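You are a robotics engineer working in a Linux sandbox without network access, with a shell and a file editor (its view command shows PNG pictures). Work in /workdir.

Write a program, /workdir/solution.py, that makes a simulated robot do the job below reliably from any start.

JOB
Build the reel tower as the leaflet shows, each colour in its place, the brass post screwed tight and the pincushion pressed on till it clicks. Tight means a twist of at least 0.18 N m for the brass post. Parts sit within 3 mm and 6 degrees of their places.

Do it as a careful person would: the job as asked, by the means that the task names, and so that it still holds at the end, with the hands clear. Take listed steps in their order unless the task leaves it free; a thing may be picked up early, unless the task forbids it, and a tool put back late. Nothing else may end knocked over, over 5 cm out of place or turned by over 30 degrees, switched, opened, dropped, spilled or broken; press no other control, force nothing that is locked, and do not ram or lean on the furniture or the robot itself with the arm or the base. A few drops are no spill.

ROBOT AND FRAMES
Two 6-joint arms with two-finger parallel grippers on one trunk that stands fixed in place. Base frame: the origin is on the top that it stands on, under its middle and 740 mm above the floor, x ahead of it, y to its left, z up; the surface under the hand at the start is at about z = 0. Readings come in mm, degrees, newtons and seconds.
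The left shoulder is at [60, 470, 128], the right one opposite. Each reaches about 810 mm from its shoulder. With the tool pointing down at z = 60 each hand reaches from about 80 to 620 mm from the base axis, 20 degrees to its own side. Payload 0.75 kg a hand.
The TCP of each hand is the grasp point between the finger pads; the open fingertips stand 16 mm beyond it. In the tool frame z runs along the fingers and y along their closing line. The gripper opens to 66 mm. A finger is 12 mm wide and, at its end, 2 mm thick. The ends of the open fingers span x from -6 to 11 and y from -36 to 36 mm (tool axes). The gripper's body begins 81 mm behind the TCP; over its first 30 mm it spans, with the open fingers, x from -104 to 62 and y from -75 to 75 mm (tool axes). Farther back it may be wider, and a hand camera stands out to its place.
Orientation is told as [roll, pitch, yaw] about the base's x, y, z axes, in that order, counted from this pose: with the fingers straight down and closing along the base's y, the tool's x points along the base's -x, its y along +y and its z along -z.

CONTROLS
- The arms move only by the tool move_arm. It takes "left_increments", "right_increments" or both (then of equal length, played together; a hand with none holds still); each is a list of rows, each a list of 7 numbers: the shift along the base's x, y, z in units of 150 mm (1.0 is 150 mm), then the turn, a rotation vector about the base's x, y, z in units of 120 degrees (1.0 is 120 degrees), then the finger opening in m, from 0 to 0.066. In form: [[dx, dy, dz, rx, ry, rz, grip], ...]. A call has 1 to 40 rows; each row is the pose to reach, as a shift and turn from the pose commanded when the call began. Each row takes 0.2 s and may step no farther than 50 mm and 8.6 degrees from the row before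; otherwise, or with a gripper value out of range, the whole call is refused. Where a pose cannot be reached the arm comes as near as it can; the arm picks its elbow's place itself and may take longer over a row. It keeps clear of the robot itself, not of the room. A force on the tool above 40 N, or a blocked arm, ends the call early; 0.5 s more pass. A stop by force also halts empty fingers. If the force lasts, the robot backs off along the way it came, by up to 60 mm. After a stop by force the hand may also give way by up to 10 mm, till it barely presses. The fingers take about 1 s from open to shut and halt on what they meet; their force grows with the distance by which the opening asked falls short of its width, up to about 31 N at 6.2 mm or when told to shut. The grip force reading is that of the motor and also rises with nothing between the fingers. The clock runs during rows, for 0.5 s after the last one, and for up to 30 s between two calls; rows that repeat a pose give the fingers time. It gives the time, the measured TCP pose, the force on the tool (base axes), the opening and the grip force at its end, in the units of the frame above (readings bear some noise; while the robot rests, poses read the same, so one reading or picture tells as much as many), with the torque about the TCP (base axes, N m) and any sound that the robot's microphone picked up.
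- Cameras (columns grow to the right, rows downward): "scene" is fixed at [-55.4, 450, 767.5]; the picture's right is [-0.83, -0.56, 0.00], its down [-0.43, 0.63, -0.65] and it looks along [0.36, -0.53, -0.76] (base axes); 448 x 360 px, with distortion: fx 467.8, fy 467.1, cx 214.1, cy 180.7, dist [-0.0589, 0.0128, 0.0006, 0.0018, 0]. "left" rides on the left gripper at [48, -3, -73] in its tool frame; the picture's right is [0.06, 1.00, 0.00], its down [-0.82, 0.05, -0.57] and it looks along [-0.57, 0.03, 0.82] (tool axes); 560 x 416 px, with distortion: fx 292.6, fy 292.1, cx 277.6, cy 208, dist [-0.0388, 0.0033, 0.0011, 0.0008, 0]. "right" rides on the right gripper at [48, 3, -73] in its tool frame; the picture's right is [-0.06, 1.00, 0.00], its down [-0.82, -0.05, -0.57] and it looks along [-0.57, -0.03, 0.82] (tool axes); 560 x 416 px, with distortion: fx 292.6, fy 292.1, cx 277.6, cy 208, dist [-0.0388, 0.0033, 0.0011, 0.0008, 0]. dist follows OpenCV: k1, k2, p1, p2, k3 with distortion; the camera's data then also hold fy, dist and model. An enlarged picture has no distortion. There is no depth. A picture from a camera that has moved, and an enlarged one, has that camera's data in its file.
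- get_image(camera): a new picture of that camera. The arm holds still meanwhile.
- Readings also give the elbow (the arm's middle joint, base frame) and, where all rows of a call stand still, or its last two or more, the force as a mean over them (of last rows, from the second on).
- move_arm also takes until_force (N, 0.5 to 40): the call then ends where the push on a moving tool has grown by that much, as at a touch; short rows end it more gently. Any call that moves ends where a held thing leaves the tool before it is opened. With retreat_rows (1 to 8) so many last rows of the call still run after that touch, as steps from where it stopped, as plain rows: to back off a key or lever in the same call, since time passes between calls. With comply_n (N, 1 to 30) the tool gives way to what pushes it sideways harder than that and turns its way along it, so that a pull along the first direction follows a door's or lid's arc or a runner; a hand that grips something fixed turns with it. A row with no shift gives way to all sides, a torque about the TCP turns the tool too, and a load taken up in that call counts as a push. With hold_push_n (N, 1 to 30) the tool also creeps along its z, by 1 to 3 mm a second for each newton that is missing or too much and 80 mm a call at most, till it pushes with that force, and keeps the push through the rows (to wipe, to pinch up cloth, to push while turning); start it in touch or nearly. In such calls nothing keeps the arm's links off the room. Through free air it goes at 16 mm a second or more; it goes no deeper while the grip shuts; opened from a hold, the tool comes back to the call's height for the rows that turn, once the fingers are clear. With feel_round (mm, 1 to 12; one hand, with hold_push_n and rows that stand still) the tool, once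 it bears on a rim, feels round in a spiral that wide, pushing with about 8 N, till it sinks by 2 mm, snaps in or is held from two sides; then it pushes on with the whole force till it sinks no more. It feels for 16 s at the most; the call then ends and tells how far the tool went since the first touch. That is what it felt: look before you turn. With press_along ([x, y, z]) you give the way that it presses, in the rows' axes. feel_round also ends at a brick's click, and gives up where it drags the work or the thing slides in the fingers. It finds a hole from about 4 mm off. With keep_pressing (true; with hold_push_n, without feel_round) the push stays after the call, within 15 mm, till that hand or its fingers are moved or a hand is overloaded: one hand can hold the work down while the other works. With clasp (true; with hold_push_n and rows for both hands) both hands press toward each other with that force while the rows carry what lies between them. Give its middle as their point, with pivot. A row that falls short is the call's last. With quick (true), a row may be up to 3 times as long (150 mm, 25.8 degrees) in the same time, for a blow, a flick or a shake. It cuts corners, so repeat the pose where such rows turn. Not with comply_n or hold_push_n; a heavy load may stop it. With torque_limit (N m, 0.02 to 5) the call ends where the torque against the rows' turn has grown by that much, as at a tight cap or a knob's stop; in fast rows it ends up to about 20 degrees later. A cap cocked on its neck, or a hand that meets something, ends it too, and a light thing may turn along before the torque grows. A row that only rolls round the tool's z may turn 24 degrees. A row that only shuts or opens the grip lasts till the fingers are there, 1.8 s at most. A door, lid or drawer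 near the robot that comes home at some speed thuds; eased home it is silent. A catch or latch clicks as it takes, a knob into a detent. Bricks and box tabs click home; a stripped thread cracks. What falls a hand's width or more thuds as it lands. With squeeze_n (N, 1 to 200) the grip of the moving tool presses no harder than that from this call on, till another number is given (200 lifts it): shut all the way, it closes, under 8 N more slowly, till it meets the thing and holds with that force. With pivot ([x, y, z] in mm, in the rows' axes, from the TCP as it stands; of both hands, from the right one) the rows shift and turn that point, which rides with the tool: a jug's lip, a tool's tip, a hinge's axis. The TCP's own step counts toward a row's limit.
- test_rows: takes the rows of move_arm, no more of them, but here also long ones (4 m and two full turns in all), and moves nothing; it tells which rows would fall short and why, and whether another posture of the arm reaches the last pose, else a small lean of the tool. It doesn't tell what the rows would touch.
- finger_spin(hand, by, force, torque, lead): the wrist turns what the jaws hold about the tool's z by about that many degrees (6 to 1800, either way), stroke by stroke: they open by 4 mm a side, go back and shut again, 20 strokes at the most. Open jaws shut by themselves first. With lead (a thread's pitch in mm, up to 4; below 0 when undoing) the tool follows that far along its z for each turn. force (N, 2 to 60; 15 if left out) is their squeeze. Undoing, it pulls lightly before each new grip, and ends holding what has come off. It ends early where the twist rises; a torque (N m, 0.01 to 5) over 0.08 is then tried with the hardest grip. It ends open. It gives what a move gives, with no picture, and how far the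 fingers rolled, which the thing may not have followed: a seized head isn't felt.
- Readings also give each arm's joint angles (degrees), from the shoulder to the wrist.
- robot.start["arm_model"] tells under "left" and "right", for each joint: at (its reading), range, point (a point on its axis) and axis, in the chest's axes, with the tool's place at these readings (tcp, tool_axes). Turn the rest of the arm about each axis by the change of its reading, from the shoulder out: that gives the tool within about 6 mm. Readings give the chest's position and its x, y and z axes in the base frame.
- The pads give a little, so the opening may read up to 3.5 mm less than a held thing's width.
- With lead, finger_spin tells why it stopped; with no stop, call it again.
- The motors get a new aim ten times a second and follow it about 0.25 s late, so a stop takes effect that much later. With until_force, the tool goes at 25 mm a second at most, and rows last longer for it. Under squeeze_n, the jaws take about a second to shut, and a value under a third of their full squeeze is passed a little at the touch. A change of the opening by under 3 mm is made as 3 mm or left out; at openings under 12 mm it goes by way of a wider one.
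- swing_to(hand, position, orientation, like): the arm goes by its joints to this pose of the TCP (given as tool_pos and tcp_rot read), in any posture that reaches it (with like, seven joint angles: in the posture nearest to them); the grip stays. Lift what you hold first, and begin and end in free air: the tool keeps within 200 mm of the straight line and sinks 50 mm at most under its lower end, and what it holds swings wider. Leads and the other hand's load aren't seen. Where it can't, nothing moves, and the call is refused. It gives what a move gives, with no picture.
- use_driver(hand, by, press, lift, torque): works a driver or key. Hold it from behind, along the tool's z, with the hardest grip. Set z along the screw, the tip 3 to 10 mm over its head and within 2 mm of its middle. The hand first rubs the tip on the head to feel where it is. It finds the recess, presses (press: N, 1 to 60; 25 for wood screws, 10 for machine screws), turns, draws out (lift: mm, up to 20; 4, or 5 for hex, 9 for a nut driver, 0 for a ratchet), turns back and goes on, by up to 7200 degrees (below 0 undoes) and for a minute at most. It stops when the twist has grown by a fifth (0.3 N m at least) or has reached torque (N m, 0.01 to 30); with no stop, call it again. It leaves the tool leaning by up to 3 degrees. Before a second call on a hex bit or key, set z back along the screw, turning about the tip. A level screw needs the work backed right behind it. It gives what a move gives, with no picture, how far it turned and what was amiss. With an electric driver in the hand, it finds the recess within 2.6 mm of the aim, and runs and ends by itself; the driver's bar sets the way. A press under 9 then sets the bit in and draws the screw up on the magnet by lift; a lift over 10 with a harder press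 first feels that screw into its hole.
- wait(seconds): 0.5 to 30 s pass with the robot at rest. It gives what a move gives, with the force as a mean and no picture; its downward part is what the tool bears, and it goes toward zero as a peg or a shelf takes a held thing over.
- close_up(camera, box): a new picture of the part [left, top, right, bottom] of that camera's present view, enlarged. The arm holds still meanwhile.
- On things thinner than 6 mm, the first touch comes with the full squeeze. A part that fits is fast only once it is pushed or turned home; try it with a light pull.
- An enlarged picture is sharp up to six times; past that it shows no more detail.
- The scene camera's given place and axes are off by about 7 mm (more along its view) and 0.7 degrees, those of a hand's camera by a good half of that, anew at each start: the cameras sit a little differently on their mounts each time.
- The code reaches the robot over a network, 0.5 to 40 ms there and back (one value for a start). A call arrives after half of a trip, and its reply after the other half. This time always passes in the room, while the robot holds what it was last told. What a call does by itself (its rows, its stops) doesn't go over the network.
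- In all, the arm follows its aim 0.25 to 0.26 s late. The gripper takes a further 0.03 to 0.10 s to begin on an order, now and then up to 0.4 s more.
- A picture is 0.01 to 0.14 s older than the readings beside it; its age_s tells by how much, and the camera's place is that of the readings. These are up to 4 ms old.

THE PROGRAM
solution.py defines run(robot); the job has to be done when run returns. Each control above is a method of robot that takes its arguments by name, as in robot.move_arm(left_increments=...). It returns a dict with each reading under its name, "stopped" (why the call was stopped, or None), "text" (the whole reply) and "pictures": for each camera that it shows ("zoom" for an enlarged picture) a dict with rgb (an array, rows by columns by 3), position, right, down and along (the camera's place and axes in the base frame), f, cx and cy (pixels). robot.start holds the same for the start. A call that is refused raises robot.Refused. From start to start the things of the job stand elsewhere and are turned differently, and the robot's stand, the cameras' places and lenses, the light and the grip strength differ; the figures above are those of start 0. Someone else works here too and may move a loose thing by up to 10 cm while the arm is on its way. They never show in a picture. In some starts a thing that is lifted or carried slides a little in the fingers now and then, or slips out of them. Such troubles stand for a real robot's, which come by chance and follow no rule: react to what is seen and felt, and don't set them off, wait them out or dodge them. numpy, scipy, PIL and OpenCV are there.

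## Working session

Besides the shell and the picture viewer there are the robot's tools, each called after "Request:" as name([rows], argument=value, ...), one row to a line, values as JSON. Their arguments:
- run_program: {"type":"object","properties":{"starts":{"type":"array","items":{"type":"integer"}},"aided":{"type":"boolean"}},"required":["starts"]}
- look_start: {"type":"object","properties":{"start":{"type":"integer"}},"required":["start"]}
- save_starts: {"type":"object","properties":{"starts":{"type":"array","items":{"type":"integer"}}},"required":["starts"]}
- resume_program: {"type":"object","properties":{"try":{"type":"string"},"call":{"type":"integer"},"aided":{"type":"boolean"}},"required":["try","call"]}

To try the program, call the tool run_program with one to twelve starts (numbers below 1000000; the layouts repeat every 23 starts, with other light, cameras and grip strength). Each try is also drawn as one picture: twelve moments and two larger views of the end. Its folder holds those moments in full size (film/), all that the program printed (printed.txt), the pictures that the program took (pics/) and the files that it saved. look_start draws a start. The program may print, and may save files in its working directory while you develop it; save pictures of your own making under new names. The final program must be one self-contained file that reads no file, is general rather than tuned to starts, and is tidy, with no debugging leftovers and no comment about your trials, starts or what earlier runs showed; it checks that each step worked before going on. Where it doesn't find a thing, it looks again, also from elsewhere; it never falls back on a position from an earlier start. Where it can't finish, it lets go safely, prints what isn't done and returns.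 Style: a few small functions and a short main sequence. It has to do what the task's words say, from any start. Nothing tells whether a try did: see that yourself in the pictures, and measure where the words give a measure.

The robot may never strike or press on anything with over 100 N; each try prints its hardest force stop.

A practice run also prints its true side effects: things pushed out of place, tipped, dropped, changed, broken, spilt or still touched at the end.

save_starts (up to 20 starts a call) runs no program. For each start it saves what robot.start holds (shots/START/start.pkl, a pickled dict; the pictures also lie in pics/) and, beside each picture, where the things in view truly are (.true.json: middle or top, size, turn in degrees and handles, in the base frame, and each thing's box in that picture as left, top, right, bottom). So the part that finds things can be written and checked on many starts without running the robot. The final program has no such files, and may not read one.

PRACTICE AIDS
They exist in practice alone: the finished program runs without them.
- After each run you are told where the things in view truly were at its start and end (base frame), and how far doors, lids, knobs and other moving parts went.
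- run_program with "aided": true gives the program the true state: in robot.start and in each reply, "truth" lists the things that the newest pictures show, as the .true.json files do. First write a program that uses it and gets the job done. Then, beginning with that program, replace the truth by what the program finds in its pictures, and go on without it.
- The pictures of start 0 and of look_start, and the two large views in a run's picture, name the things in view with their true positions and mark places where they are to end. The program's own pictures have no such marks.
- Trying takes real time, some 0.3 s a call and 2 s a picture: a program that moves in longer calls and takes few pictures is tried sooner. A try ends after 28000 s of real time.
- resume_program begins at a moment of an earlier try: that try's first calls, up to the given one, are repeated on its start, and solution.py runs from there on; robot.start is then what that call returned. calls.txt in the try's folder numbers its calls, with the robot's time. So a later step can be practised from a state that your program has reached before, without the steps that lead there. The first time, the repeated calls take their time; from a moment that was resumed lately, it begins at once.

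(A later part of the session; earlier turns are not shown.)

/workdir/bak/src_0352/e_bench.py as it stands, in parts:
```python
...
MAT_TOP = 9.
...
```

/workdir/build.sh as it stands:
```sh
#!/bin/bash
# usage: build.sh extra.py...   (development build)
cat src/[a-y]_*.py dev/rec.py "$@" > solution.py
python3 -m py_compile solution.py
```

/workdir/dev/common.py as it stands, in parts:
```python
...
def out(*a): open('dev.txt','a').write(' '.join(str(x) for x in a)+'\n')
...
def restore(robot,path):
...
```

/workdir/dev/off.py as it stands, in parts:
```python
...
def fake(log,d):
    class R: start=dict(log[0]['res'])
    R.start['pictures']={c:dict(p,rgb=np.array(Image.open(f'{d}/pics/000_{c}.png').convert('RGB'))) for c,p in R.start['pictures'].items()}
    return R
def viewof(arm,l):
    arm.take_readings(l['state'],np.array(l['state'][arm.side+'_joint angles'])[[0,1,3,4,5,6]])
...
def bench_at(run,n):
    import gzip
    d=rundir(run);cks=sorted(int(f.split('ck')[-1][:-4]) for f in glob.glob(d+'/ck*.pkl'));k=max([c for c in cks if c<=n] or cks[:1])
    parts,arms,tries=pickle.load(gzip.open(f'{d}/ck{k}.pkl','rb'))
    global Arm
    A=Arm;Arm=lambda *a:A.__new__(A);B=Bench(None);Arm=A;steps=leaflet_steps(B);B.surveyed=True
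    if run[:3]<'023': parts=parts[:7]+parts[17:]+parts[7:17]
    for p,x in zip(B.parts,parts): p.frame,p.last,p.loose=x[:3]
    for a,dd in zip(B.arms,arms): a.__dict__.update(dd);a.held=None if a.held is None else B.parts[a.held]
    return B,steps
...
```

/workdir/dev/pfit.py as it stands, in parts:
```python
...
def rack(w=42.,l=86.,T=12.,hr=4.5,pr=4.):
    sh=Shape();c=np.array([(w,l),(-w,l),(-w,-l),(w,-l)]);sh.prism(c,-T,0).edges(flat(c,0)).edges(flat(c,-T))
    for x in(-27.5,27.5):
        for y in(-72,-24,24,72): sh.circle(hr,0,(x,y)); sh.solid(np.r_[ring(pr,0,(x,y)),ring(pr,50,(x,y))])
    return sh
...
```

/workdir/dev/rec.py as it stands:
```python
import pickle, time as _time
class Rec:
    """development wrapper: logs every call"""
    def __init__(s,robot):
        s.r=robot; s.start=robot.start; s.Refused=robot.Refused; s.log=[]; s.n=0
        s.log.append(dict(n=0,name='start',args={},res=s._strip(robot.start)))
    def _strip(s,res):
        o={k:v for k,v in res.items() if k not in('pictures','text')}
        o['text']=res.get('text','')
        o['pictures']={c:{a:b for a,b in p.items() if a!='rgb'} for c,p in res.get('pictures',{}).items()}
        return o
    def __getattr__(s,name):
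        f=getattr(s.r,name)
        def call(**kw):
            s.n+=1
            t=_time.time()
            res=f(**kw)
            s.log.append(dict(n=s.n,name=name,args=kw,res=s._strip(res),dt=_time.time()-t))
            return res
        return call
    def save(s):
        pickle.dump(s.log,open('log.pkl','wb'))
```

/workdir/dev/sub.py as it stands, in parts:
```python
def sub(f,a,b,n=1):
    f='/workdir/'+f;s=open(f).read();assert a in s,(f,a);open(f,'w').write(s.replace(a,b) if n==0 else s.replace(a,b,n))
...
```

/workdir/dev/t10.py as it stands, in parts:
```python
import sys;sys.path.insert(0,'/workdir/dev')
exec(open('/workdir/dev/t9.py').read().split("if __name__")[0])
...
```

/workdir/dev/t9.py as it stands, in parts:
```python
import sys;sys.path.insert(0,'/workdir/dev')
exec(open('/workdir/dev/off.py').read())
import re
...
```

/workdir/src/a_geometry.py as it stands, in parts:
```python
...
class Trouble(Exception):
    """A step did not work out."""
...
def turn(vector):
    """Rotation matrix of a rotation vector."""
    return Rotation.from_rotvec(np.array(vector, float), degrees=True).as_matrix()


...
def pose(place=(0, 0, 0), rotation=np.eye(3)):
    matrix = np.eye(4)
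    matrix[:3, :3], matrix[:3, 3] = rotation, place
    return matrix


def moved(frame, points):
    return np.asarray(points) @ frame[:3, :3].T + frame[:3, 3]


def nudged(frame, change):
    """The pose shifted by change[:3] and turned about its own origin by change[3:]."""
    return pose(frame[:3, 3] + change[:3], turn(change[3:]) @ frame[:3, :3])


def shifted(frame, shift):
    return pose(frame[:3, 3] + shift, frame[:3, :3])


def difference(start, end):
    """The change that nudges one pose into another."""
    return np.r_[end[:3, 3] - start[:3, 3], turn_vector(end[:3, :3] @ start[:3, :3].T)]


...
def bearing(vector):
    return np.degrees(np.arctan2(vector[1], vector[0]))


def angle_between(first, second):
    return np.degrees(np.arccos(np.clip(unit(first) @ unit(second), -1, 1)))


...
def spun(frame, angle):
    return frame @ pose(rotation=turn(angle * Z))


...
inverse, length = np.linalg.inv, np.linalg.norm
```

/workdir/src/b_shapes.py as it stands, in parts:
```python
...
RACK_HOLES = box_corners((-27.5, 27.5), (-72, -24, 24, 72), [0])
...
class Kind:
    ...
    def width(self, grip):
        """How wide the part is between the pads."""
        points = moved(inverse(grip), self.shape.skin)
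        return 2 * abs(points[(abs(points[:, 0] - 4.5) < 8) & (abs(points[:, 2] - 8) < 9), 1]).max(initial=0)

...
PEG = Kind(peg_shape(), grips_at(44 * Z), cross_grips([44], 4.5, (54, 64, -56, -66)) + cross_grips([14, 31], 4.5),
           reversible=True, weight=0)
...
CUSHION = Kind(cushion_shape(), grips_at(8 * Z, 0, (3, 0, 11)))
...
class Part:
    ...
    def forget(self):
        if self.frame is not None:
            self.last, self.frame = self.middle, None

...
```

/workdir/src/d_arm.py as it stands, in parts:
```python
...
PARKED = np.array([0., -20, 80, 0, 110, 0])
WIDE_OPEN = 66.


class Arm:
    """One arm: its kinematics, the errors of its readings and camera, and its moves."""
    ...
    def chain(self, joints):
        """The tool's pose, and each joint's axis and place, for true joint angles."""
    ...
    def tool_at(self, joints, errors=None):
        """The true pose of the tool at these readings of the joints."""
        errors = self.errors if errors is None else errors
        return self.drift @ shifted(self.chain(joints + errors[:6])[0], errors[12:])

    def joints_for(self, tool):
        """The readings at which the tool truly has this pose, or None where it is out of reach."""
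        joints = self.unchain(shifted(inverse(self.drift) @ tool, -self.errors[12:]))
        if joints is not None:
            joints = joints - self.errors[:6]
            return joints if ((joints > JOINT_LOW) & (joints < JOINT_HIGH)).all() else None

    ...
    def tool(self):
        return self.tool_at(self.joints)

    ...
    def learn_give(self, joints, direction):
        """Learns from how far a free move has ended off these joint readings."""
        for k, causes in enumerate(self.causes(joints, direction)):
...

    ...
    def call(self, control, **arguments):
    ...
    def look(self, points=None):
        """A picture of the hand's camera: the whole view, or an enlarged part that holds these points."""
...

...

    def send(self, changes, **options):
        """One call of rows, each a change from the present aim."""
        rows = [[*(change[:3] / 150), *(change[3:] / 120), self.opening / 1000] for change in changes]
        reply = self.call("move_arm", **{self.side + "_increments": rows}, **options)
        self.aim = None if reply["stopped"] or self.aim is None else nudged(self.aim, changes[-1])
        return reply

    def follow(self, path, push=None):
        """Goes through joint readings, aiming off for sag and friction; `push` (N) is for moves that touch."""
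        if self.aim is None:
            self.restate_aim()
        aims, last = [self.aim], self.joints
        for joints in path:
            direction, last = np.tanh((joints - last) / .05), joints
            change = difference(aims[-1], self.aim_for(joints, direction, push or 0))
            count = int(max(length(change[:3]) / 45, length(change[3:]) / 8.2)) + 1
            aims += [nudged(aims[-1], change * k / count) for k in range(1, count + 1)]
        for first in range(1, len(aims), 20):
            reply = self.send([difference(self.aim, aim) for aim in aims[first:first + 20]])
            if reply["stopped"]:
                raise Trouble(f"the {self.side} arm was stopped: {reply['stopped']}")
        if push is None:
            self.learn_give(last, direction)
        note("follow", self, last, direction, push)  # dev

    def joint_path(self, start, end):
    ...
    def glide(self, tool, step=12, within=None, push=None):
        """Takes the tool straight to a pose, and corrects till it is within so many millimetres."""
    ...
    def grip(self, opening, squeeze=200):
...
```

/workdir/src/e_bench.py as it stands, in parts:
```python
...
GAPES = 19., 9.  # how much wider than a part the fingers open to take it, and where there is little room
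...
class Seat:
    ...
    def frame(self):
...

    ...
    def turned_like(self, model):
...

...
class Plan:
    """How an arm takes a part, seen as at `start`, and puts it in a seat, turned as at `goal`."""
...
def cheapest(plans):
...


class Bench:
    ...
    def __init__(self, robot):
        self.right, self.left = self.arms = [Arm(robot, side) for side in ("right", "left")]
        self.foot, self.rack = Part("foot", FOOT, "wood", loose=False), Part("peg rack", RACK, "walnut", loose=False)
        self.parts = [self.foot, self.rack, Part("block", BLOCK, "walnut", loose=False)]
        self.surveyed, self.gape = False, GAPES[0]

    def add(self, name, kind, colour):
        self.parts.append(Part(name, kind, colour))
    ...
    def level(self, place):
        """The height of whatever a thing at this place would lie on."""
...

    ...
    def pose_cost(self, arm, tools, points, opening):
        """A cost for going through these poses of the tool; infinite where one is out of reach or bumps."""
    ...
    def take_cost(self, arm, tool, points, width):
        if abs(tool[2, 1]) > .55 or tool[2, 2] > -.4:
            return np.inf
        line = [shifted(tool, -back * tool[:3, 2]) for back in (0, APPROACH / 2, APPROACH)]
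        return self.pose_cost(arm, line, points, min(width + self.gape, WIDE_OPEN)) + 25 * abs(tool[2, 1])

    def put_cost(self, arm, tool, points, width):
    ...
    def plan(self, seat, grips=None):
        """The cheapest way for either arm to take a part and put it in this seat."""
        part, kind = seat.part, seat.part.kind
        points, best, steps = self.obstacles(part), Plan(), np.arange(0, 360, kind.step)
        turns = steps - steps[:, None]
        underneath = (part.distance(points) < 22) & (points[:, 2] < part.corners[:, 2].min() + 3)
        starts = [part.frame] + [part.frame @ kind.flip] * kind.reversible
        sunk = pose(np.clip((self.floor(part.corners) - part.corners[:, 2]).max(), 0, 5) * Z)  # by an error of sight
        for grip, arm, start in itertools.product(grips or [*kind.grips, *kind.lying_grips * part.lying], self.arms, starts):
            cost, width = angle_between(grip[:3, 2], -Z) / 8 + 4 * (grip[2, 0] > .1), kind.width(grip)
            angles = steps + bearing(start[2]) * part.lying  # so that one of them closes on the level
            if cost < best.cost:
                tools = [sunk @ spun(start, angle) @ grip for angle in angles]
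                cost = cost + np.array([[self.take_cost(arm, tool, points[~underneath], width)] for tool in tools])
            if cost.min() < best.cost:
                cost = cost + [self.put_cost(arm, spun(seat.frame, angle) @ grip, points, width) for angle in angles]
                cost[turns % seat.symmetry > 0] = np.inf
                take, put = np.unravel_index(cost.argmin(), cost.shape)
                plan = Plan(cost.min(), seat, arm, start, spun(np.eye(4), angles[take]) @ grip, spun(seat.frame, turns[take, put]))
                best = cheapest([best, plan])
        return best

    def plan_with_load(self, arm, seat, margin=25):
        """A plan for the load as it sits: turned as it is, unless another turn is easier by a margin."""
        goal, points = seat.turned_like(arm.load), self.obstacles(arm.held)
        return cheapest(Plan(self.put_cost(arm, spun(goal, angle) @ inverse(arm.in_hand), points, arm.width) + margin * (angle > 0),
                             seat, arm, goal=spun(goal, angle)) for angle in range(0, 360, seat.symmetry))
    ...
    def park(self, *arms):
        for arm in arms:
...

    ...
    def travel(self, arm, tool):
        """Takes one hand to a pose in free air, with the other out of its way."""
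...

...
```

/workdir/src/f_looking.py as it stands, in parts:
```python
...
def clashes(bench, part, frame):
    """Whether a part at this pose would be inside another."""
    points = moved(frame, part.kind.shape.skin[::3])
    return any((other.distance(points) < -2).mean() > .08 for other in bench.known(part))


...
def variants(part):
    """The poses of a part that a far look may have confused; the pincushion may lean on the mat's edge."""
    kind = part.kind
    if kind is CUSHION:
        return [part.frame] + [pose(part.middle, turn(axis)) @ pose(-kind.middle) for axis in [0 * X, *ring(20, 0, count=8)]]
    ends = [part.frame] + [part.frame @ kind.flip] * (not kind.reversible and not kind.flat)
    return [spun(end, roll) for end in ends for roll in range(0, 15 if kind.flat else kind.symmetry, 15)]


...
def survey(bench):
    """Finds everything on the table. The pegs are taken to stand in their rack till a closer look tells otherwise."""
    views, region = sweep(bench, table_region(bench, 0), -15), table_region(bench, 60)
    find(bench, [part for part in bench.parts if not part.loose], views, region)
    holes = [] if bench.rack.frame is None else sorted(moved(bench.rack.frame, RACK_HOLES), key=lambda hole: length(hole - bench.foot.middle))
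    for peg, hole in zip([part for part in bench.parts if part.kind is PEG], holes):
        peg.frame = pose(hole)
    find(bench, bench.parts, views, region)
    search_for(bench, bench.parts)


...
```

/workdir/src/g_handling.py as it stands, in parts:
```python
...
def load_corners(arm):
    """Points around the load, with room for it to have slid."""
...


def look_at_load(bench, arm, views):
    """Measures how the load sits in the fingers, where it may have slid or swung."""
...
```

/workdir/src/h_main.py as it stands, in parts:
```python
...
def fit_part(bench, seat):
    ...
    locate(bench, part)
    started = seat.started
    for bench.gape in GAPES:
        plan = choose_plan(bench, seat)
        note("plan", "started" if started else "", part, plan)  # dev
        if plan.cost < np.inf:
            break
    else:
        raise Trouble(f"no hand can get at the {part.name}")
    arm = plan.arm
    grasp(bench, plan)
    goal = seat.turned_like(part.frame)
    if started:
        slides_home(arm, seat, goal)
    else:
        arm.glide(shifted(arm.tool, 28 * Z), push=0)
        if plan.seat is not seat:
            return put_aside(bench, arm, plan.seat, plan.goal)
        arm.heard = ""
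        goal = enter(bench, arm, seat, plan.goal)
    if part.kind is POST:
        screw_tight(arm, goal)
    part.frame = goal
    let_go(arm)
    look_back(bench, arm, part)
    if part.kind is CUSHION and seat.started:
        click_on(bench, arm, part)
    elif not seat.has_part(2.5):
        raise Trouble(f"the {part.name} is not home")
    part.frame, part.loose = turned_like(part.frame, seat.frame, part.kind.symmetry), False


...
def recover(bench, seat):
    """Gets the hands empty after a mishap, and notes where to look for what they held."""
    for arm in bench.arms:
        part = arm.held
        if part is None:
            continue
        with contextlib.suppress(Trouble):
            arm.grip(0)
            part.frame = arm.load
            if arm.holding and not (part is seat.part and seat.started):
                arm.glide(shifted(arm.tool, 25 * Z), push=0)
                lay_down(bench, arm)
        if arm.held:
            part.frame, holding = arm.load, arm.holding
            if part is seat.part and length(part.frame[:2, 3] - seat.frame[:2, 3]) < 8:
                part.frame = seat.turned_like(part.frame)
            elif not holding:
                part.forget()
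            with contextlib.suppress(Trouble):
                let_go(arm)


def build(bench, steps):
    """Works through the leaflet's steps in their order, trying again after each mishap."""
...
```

```bash
cd /workdir && cat dev/sub.py && cat > /tmp/e1.py <<'EOF'
import sys; sys.path.insert(0,'/workdir/dev')
from sub import *
sub('src/d_arm.py','''    def send(self, changes, **options):
        """One call of rows, each a change from the present aim."""
        rows = [[*(change[:3] / 150), *(change[3:] / 120), self.opening / 1000] for change in changes]
        reply = self.call("move_arm", **{self.side + "_increments": rows}, **options)
        self.aim = None if reply["stopped"] or self.aim is None else nudged(self.aim, changes[-1])
        return reply
''','''    def rows(self, changes):
        return {self.side + "_increments": [[*(change[:3] / 150), *(change[3:] / 120), self.opening / 1000] for change in changes]}

    def admits(self, tool):
        """Whether the robot, which has its own rule for keeping clear of its base, lets the hand take this pose."""
        joints = self.joints_for(tool)
        if joints[2] < FOLDED:
            return True
        path = [*np.linspace(self.joints, joints - 40 * np.eye(6)[2], 20), *np.linspace(joints - 40 * np.eye(6)[2], joints, 10)]
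        changes = [difference(self.read_pose if self.aim is None else self.aim, self.chain(step)[0]) for step in path]
        return f"{len(path)} (row" not in self.robot.test_rows(**self.rows(changes))["text"]

    def send(self, changes, **options):
        """One call of rows, each a change from the present aim."""
        reply = self.call("move_arm", **self.rows(changes), **options)
        short = "out of reach" in reply["text"]
        self.aim = None if reply["stopped"] or short or self.aim is None else nudged(self.aim, changes[-1])
        if short:
            raise Trouble(f"the {self.side} hand falls short")
        return reply
''')
sub('src/d_arm.py','''WIDE_OPEN = 66.
''','''FOLDED = 130.  # the bend of the elbow from which the hand comes near the arm's base
WIDE_OPEN = 66.
''')
sub('src/d_arm.py','''        if push is None:
            self.learn_give(last, direction)
''','''        if push is None:
            self.learn_give(last, direction)
            self.aim = self.aim if abs(self.joints - last).max() < 3 else None
''')
sub('src/e_bench.py','''                cost[turns % seat.symmetry > 0] = np.inf
                take, put = np.unravel_index(cost.argmin(), cost.shape)
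                plan = Plan(cost.min(), seat, arm, start, spun(np.eye(4), angles[take]) @ grip, spun(seat.frame, turns[take, put]))
                best = cheapest([best, plan])
''','''                cost[turns % seat.symmetry > 0] = np.inf
            while cost.min() < best.cost:
                take, put = np.unravel_index(cost.argmin(), cost.shape)
                if not arm.admits(tools[take]):
                    cost[take] = np.inf
                elif not arm.admits(spun(seat.frame, angles[put]) @ grip):
                    cost[:, put] = np.inf
                else:
                    best = Plan(cost.min(), seat, arm, start, spun(np.eye(4), angles[take]) @ grip, spun(seat.frame, turns[take, put]))
''')
sub('src/e_bench.py','''            cost, width = angle_between(grip[:3, 2], -Z) / 8 + 4 * (grip[2, 0] > .1), kind.width(grip)
''','''            cost, width = np.array(angle_between(grip[:3, 2], -Z) / 8 + 4 * (grip[2, 0] > .1)), kind.width(grip)
''')
sub('src/e_bench.py','''        return self.pose_cost(arm, line, points, min(width + self.gape, WIDE_OPEN)) + 25 * abs(tool[2, 1])
''','''        repeats = sum(length((tool - other) * [60, 60, 60, 1]) < 30 for other in self.tried)
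        return self.pose_cost(arm, line, points, min(width + self.gape, WIDE_OPEN)) + 25 * abs(tool[2, 1]) + 6 * repeats
''')
sub('src/e_bench.py','''        self.surveyed, self.gape = False, GAPES[0]
''','''        self.surveyed, self.gape = False, GAPES[0]
        self.tried = []  # the tool's poses at the grips since a part was last fitted
''')
sub('src/h_main.py','''    else:
        raise Trouble(f"no hand can get at the {part.name}")
    arm = plan.arm
''','''    else:
        part.forget()
        raise Trouble(f"no hand can get at the {part.name}")
    arm = plan.arm
    bench.tried.append(plan.start @ plan.grip)
''')
sub('src/h_main.py','''        arm.glide(shifted(arm.tool, 28 * Z), push=0)
''','''        arm.glide(shifted(arm.tool, 28 * Z), push=0)
        if part.kind is CUSHION:  # its outline is hard to make out over the tower
            look_at_load(bench, arm, [arm.look(load_corners(arm))])
''')
sub('src/h_main.py','''    part.frame, part.loose = turned_like(part.frame, seat.frame, part.kind.symmetry), False
''','''    part.frame, part.loose, bench.tried = turned_like(part.frame, seat.frame, part.kind.symmetry), False, []
''')
sub('src/f_looking.py','''    """Whether a part at this pose would be inside another."""
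    points = moved(frame, part.kind.shape.skin[::3])
    return any(''','''    """Whether a part at this pose would be inside another, or under what it should lie on."""
    points, middle = moved(frame, part.kind.shape.skin[::3]), moved(frame, part.kind.middle)
    return middle[2] < bench.level(middle) - 1 or any(''')
sub('src/f_looking.py','''    ends = [part.frame] + [part.frame @ kind.flip] * (not kind.reversible and not kind.flat)
''','''    if kind is PEG:
        return [part.frame @ pose(slide * Z) for slide in (0, -7, 7)]
    ends = [part.frame] + [part.frame @ kind.flip] * (not kind.reversible and not kind.flat)
''')
sub('src/f_looking.py','''    holes = [] if bench.rack.frame is None else sorted(moved(bench.rack.frame, RACK_HOLES), key=lambda hole: length(hole - bench.foot.middle))
    for peg, hole in zip([part for part in bench.parts if part.kind is PEG], holes):
        peg.frame = pose(hole)
''','''    if bench.rack.frame is not None:
        bench.rack.frame = pose([*bench.rack.middle[:2], MAT_TOP], turn(bearing(bench.rack.frame[:3, 0]) * Z))
        holes = sorted(moved(bench.rack.frame, RACK_HOLES), key=lambda hole: length(hole - bench.foot.middle))
        for peg, hole in zip([part for part in bench.parts if part.kind is PEG], holes):
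            peg.frame = pose(hole)
''')
EOF
python /tmp/e1.py && cat dev/exp8.py && cat dev/t3.py && ls runs/023_start1/ck*
```

```text
def sub(f,a,b,n=1):
    f='/workdir/'+f;s=open(f).read();assert a in s,(f,a);open(f,'w').write(s.replace(a,b) if n==0 else s.replace(a,b,n))
def between(f,a,b,new):
    f='/workdir/'+f;s=open(f).read();i=s.index(a);j=s.index(b,i) if b else len(s);open(f,'w').write(s[:i]+new+s[j:])
def body(robot):
    bench=Bench(robot);steps=leaflet_steps(bench)
    try:
        calibrate(bench);survey(bench);build2(bench,steps,[0,2,3,4])
    except Trouble as t: print('stop',t)
    bench.park(*bench.arms)
def build2(bench,steps,ks):
    keep=[steps[k] for k in ks];global checkpoint
    ck=checkpoint;checkpoint=lambda B,s:ck(B,steps)
    build(bench,keep)
import sys,time; sys.path.insert(0,'dev')
from off import *
import off
def load_bench(s):
    d=f'runs/019_start{s}';log=pickle.load(open(d+'/log.pkl','rb'));B=Bench(fake(log,d));steps=leaflet_steps(B);B.surveyed=True
    _,F,E=pickle.load(open(d+'/survey.pkl','rb'));B.right.errors,B.left.errors=E
    W=dict(pickle.load(open(d+'/found.pkl','rb')));M={'peg rack':'rack','brass post':'post','pincushion':'cushion'}
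    for p in B.parts:
        p.frame=W.get(M.get(p.name,p.name.split()[0]))
        if p.frame is not None: p.frame=shifted(p.frame,2*Z)
    for peg,hole in zip([p for p in B.parts if p.kind is PEG],sorted(moved(B.rack.frame,RACK_HOLES),key=lambda h:length(h-B.foot.middle))): peg.frame=pose(hole)
    return B,steps
def desc(p): return f'{p.cost:.0f}'+('' if p.arm is None else f'{p.arm.side[0]}{round(angle_between(p.grip[:3,2],-Z)*np.sign(.01-p.grip[2,0]))}'+'E'*int(abs(p.grip[2,1])>.5))
def dry(B,seat):
    part=seat.part;line=f' {part.name[:3] if part.kind is not PEG else ""}{"_" if part.lying else ""}'
    for k in range(4):
        p=choose_plan(B,seat);line+=desc(p)
        if p.seat is None or p.seat is seat: break
        part.frame=p.goal;line+=f'@{"_"*int(part.lying)}{part.middle[:2].round().astype(int)}>'
    part.frame=seat.frame
    return line
if __name__=='__main__':
  for s in map(int,sys.argv[1:]):
    B,steps=load_bench(s);t0=time.time();line=f'{s}:'
    for seats in steps: line+=' |'+''.join(dry(B,seat) for seat in seats)
    print(line,round(time.time()-t0),flush=True)
runs/023_start1/ck1000.pkl
runs/023_start1/ck1037.pkl
runs/023_start1/ck104.pkl
runs/023_start1/ck1099.pkl
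runs/023_start1/ck1125.pkl
runs/023_start1/ck126.pkl
runs/023_start1/ck147.pkl
runs/023_start1/ck167.pkl
runs/023_start1/ck188.pkl
runs/023_start1/ck216.pkl
runs/023_start1/ck254.pkl
runs/023_start1/ck269.pkl
runs/023_start1/ck293.pkl
runs/023_start1/ck313.pkl
runs/023_start1/ck381.pkl
runs/023_start1/ck447.pkl
runs/023_start1/ck468.pkl
runs/023_start1/ck488.pkl
runs/023_start1/ck508.pkl
runs/023_start1/ck530.pkl
runs/023_start1/ck551.pkl
runs/023_start1/ck571.pkl
runs/023_start1/ck591.pkl
runs/023_start1/ck644.pkl
runs/023_start1/ck665.pkl
runs/023_start1/ck685.pkl
runs/023_start1/ck705.pkl
runs/023_start1/ck724.pkl
runs/023_start1/ck745.pkl
runs/023_start1/ck767.pkl
runs/023_start1/ck82.pkl
runs/023_start1/ck914.pkl
runs/023_start1/ck936.pkl
runs/023_start1/ck958.pkl
```

```bash
cd /workdir && python - <<'EOF'
import sys; sys.path.insert(0,'/workdir/dev')
from sub import *
sub('src/e_bench.py','np.array(angle_between(grip[:3, 2], -Z) / 8 + 4 * (grip[2, 0] > .1))','angle_between(grip[:3, 2], -Z) / 8 + 4 * (grip[2, 0] > .1)')
sub('dev/off.py',"    class R: start=dict(log[0]['res'])\n","    class R:\n        start=dict(log[0]['res'])\n        test_rows=staticmethod(lambda **k:{'text':''})\n")
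sub('dev/off.py',"a.held=None if a.held is None else B.parts[a.held]","a.held=None if a.held is None else B.parts[a.held];a.robot=type('R',(),{'test_rows':staticmethod(lambda **k:{'text':''})})")
EOF
cat > dev/exp10.py <<'EOF'
def body(robot):
    bench,steps=restore(robot,'/workdir/runs/023_start1/ck216.pkl')
    real=Arm.admits
    def admits(self,tool):
        r=real(self,tool)
        if self.joints_for(tool)[2]>FOLDED: out('    admits',r,self.joints_for(tool).round())
        return r or not bench.tried
    Arm.admits=admits
    seat=[s for s in steps[1] if s.part.name=='blue reel'];global checkpoint
    ck=checkpoint;checkpoint=lambda B,s:ck(B,steps)
    build(bench,[seat])
    bench.park(*bench.arms)
EOF
./build.sh dev/common.py dev/exp10.py
```

```text
(no output)
```

Request:
resume_program(try="023_start1", call=216)

```text
start 1: the program ran to its end; ended at 334 s after 28 calls; force stops 0; side effects: none; picture: runs/025_start1/film.png
truly, at the start (base frame, mm): reel peg middle [255.0, 300.0, 40.0], turned -90.0 degrees; silk reel middle [495.0, -46.0, 31.0], turned -34.0 degrees; reel peg middle [255.0, 252.0, 40.0], turned -90.0 degrees; silk reel middle [275.0, -458.0, 13.0], turned -177.0 degrees; reel peg middle [255.0, 204.0, 40.0], turned -90.0 degrees; silk reel middle [450.0, -296.0, 31.0], turned 123.0 degrees; reel peg middle [255.0, 156.0, 40.0], turned -90.0 degrees; silk reel middle [240.0, 122.0, 31.0], turned 64.0 degrees; reel peg middle [310.0, 300.0, 40.0], turned -90.0 degrees; silk reel middle [192.0, -406.0, 31.0], turned 66.0 degrees; reel peg middle [310.0, 252.0, 40.0], turned -90.0 degrees; silk reel middle [315.0, -286.0, 31.0], turned -90.0 degrees; reel peg middle [310.0, 204.0, 40.0], turned -90.0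 degrees; silk reel middle [243.0, -276.0, 31.0], turned -23.0 degrees; reel peg middle [310.0, 156.0, 40.0], turned -90.0 degrees; silk reel middle [299.0, 100.0, 31.0], turned -38.0 degrees
truly, at the end (base frame, mm): reel peg middle [321.0, 44.0, 50.0], turned -104.0 degrees; silk reel middle [495.0, -46.0, 31.0], turned -34.0 degrees; reel peg middle [367.0, -20.0, 50.0], turned -76.0 degrees; silk reel middle [275.0, -458.0, 13.0], turned -177.0 degrees; silk reel middle [450.0, -296.0, 31.0], turned 123.0 degrees; reel peg middle [255.0, 156.0, 40.0], turned -90.0 degrees; silk reel middle [321.0, -84.0, 55.0], turned 65.0 degrees; reel peg middle [246.0, 19.0, 50.0], turned -135.0 degrees; silk reel middle [246.0, -59.0, 55.0], turned 142.0 degrees; reel peg middle [246.0, -59.0, 50.0], turned -102.0 degrees; silk reel middle [315.0, -286.0, 31.0], turned -90.0 degrees; reel peg middle [310.0, 204.0, 40.0], turned -90.0 degrees; silk reel middle [243.0, -276.0, 31.0], turned -23.0 degrees; reel peg middle [310.0, 156.0, 40.0], turned -90.0 degrees; silk reel middle [299.0, 100.0, 31.0], turned -38.0 degrees; tower column middle [493.0, 171.0, 67.0], turned -129.0 degrees
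```

```bash
cd /workdir && cut -c1-160 runs/025_start1/dev.txt
```

```text
== blue reel try 0 # 216 t 302.9 cpu 0
   v1,v2 inspect blue reel 0.70 [-0.6  0.8  1.6 -0.5 -0.2 -0. ]
    admits True [ 26. -31. 156.   0.  53.  25.]
    admits True [ 28.  -9. 143.  -1.  68.  -3.]
  plan  blue reel 8.1 right -24 [ 28.  -9. 143.  -1.  68.  -3.] [ 73.  38.  67. -13.  94. -32.] at [ 187. -402.   30.] [-0.01 -0.01  1.  ]
   v3 blue reel 0.95 [ 0.  -0.6 -0.4 -0.7  0.1 -0. ]
   gripped # 225 t 312.0 F [0.6, 1.1, 5.0] w 24.8 31.2  
   v4 foot 0.98 [ 0.2 -0.4 -0.4  0.  -0.  -0. ]
   v5 blue reel 0.84 [ 0.1 -1.5 -0.1 -1.2 -0.2 -0.1]
   v6 peg for the blue reel 0.81 [-0.1  0.1 -0.1 -0.2 -0.3  0. ]
    line [-1.23  0.24] 4.3
    line [-0.31  0.71] 3.7
    line [ 0.34 -1.7 ] 3.2
    line [-0.16  0.79] 3.9
    line [ 0.64 -0.54] 3.5
    line [-0.28 -0.21] 3.6
   push 0 sunk 5.8 off [ 0.2  0.2 -5.8] # 236 t 323.6 F [-0.4, -2.7, 1.0] w 24.8 30.9  
   home 0 left -2.8 # 237 t 325.7 F [1.3, 4.6, 9.6] w 24.8 31.3  
   v7 blue reel 0.98 [-0.2 -0.1  0.1 -0.1  0.3 -0.1]
   v8 blue reel 0.95 [ 0.1 -0.4 -2.   0.1 -0.4 -0. ]
END cpu 3
```

```bash
cd /workdir && cat > dev/exp10.py <<'EOF'
def body(robot):
    bench,steps=restore(robot,'/workdir/runs/023_start1/ck216.pkl');arm=bench.right
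    q=np.array([37,-22.8,152.1,-9,59.1,146]);T=arm.tool_at(q)
    for dz in (0,10,20,30,40): out('admits',dz,arm.admits(shifted(T,dz*Z)))
    arm.opening=43;bench.travel(arm,shifted(T,50*Z))
    for dz in (0,10,20,30,40): out('admits',dz,arm.admits(shifted(T,dz*Z)))
    for k in range(2):
        try: arm.glide(T,within=1.8)
        except Trouble as t: out('T',t,arm.joints,arm.aim is None)
        for dz in (0,30): out('admits',dz,arm.admits(shifted(T,dz*Z)))
    try: arm.glide(shifted(T,60*Z));out(difference(shifted(T,60*Z),arm.tool))
    except Trouble as t: out('T',t,arm.joints,arm.aim is None)
    bench.park(*bench.arms)
EOF
./build.sh dev/common.py dev/exp10.py
```

```text
(no output)
```

Request:
resume_program(try="023_start1", call=216)

```text
start 1: the program ran to its end; ended at 320 s after 23 calls; force stops 0; side effects: none; picture: runs/026_start1/film.png
truly, at the start (base frame, mm): reel peg middle [255.0, 300.0, 40.0], turned -90.0 degrees; silk reel middle [495.0, -46.0, 31.0], turned -34.0 degrees; reel peg middle [255.0, 252.0, 40.0], turned -90.0 degrees; silk reel middle [275.0, -458.0, 13.0], turned -177.0 degrees; reel peg middle [255.0, 204.0, 40.0], turned -90.0 degrees; silk reel middle [450.0, -296.0, 31.0], turned 123.0 degrees; reel peg middle [255.0, 156.0, 40.0], turned -90.0 degrees; silk reel middle [240.0, 122.0, 31.0], turned 64.0 degrees; reel peg middle [310.0, 300.0, 40.0], turned -90.0 degrees; silk reel middle [192.0, -406.0, 31.0], turned 66.0 degrees; reel peg middle [310.0, 252.0, 40.0], turned -90.0 degrees; silk reel middle [315.0, -286.0, 31.0], turned -90.0 degrees; reel peg middle [310.0, 204.0, 40.0], turned -90.0 degrees; silk reel middle [243.0, -276.0, 31.0], turned -23.0 degrees; reel peg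 middle [310.0, 156.0, 40.0], turned -90.0 degrees; silk reel middle [299.0, 100.0, 31.0], turned -38.0 degrees
truly, at the end (base frame, mm): reel peg middle [321.0, 44.0, 50.0], turned -104.0 degrees; silk reel middle [495.0, -46.0, 31.0], turned -34.0 degrees; reel peg middle [367.0, -20.0, 50.0], turned -76.0 degrees; silk reel middle [275.0, -458.0, 13.0], turned -177.0 degrees; reel peg middle [321.0, -84.0, 50.0], turned -90.0 degrees; silk reel middle [450.0, -296.0, 31.0], turned 123.0 degrees; reel peg middle [255.0, 156.0, 40.0], turned -90.0 degrees; silk reel middle [321.0, -84.0, 55.0], turned 65.0 degrees; reel peg middle [246.0, 19.0, 50.0], turned -135.0 degrees; silk reel middle [192.0, -406.0, 31.0], turned 66.0 degrees; reel peg middle [246.0, -59.0, 50.0], turned -106.0 degrees; silk reel middle [315.0, -286.0, 31.0], turned -90.0 degrees; reel peg middle [310.0, 204.0, 40.0], turned -90.0 degrees; silk reel middle [243.0, -276.0, 31.0], turned -23.0 degrees; reel peg middle [310.0, 156.0, 40.0], turned -90.0 degrees; silk reel middle [299.0, 100.0, 31.0], turned -38.0 degrees
```

```bash
cd /workdir && cut -c1-200 runs/026_start1/dev.txt
```

```text
admits 0 False
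admits 10 False
admits 20 False
admits 30 True
admits 40 True
admits 0 False
admits 10 False
admits 20 False
admits 30 False
admits 40 True
T the right hand falls short [ 37.38 -28.69 147.35  -8.26  69.84 145.11] True
admits 0 False
admits 30 False
T the right hand falls short [ 37.18 -28.38 147.76  -8.22  68.81 145.1 ] True
admits 0 False
admits 30 False
[-0.69  0.66  0.02  0.03 -0.04 -0.08]
END cpu 0
```

```bash
cd /workdir && python - <<'EOF'
import sys; sys.path.insert(0,'/workdir/dev')
from sub import *
sub('src/d_arm.py','''        joints = self.joints_for(tool)
        if joints[2] < FOLDED:
            return True
        path = [*np.linspace(self.joints, joints - 40 * np.eye(6)[2], 20), *np.linspace(joints - 40 * np.eye(6)[2], joints, 10)]
        changes = [difference(self.read_pose if self.aim is None else self.aim, self.chain(step)[0]) for step in path]
        return f"{len(path)} (row" not in self.robot.test_rows(**self.rows(changes))["text"]
''','''        joints = self.joints_for(tool)
        if joints[2] > FOLDED:
            unfolded = joints - 40 * np.eye(6)[2]
            path = [*np.linspace(self.joints, unfolded, 20), *np.linspace(unfolded, joints, 10)]
            changes = [difference(self.read_pose if self.aim is None else self.aim, self.chain(step)[0]) for step in path]
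            with contextlib.suppress(self.robot.Refused):
                return f"{len(path)} (row" not in self.robot.test_rows(**self.rows(changes))["text"]
        return True
''')
sub('dev/off.py',"        test_rows=staticmethod(lambda **k:{'text':''})\n","        test_rows=staticmethod(lambda **k:{'text':''});Refused=KeyError\n")
sub('dev/off.py',"{'test_rows':staticmethod(lambda **k:{'text':''})}","{'test_rows':staticmethod(lambda **k:{'text':''}),'Refused':KeyError}")
EOF
OMP_NUM_THREADS=1 python dev/t3.py 1 2 && ./build.sh dev/common.py && cp -r src bak/src_027
```

```text
Traceback (most recent call last):
  File "/workdir/dev/t3.py", line 24, in <module>
    B,steps=load_bench(s);t0=time.time();line=f'{s}:'
            ~~~~~~~~~~^^^
  File "/workdir/dev/t3.py", line 5, in load_bench
    d=f'runs/019_start{s}';log=pickle.load(open(d+'/log.pkl','rb'));B=Bench(fake(log,d));steps=leaflet_steps(B);B.surveyed=True
                                           ~~~~^^^^^^^^^^^^^^^^^^^
FileNotFoundError: [Errno 2] No such file or directory: 'runs/019_start1/log.pkl'
```

```bash
cd /workdir && ls -d runs/019_* | tr '\n' ' '; OMP_NUM_THREADS=1 python dev/t3.py $(ls -d runs/019_* | head -2 | sed 's/.*start//') && ./build.sh dev/common.py && cp -r src bak/src_027; df -h /workdir | tail -1; du -sh runs
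```

```text
runs/019_start12 runs/019_start13 runs/019_start15 runs/019_start16 runs/019_start18 runs/019_start2 runs/019_start20 runs/019_start22 runs/019_start5 runs/019_start6 runs/019_start7 runs/019_start9 12: | 2r12 5r24 3r24 2l12 2l12 | gre1r0 blu1r0 yel0r0 red1r0 ora_14r54 | col3r24 | tie13l24 | bra_41r54@[430 152]>20r44@[ 303 -386]>0r0 | 2r12 4r12 4l24 | whi3r12 pin10r-24 pur2r0 | pin4r0 23
13: | 2r12 6l34 3r24 2l12 2l12 | gre1r0 blu0r0 yel_43r54 red1r0 ora1r0 | col0r0 | tie13l24 | bra_55r90@_[ 304 -323]>26r54@[ 334 -323]>0r0 | 2r12 4r12 4l24 | whi2r12 pin3r0 pur1r0 | pin6r0 41
/dev/vda        252G  5.5G   76G   7% /
4.0G	runs
```

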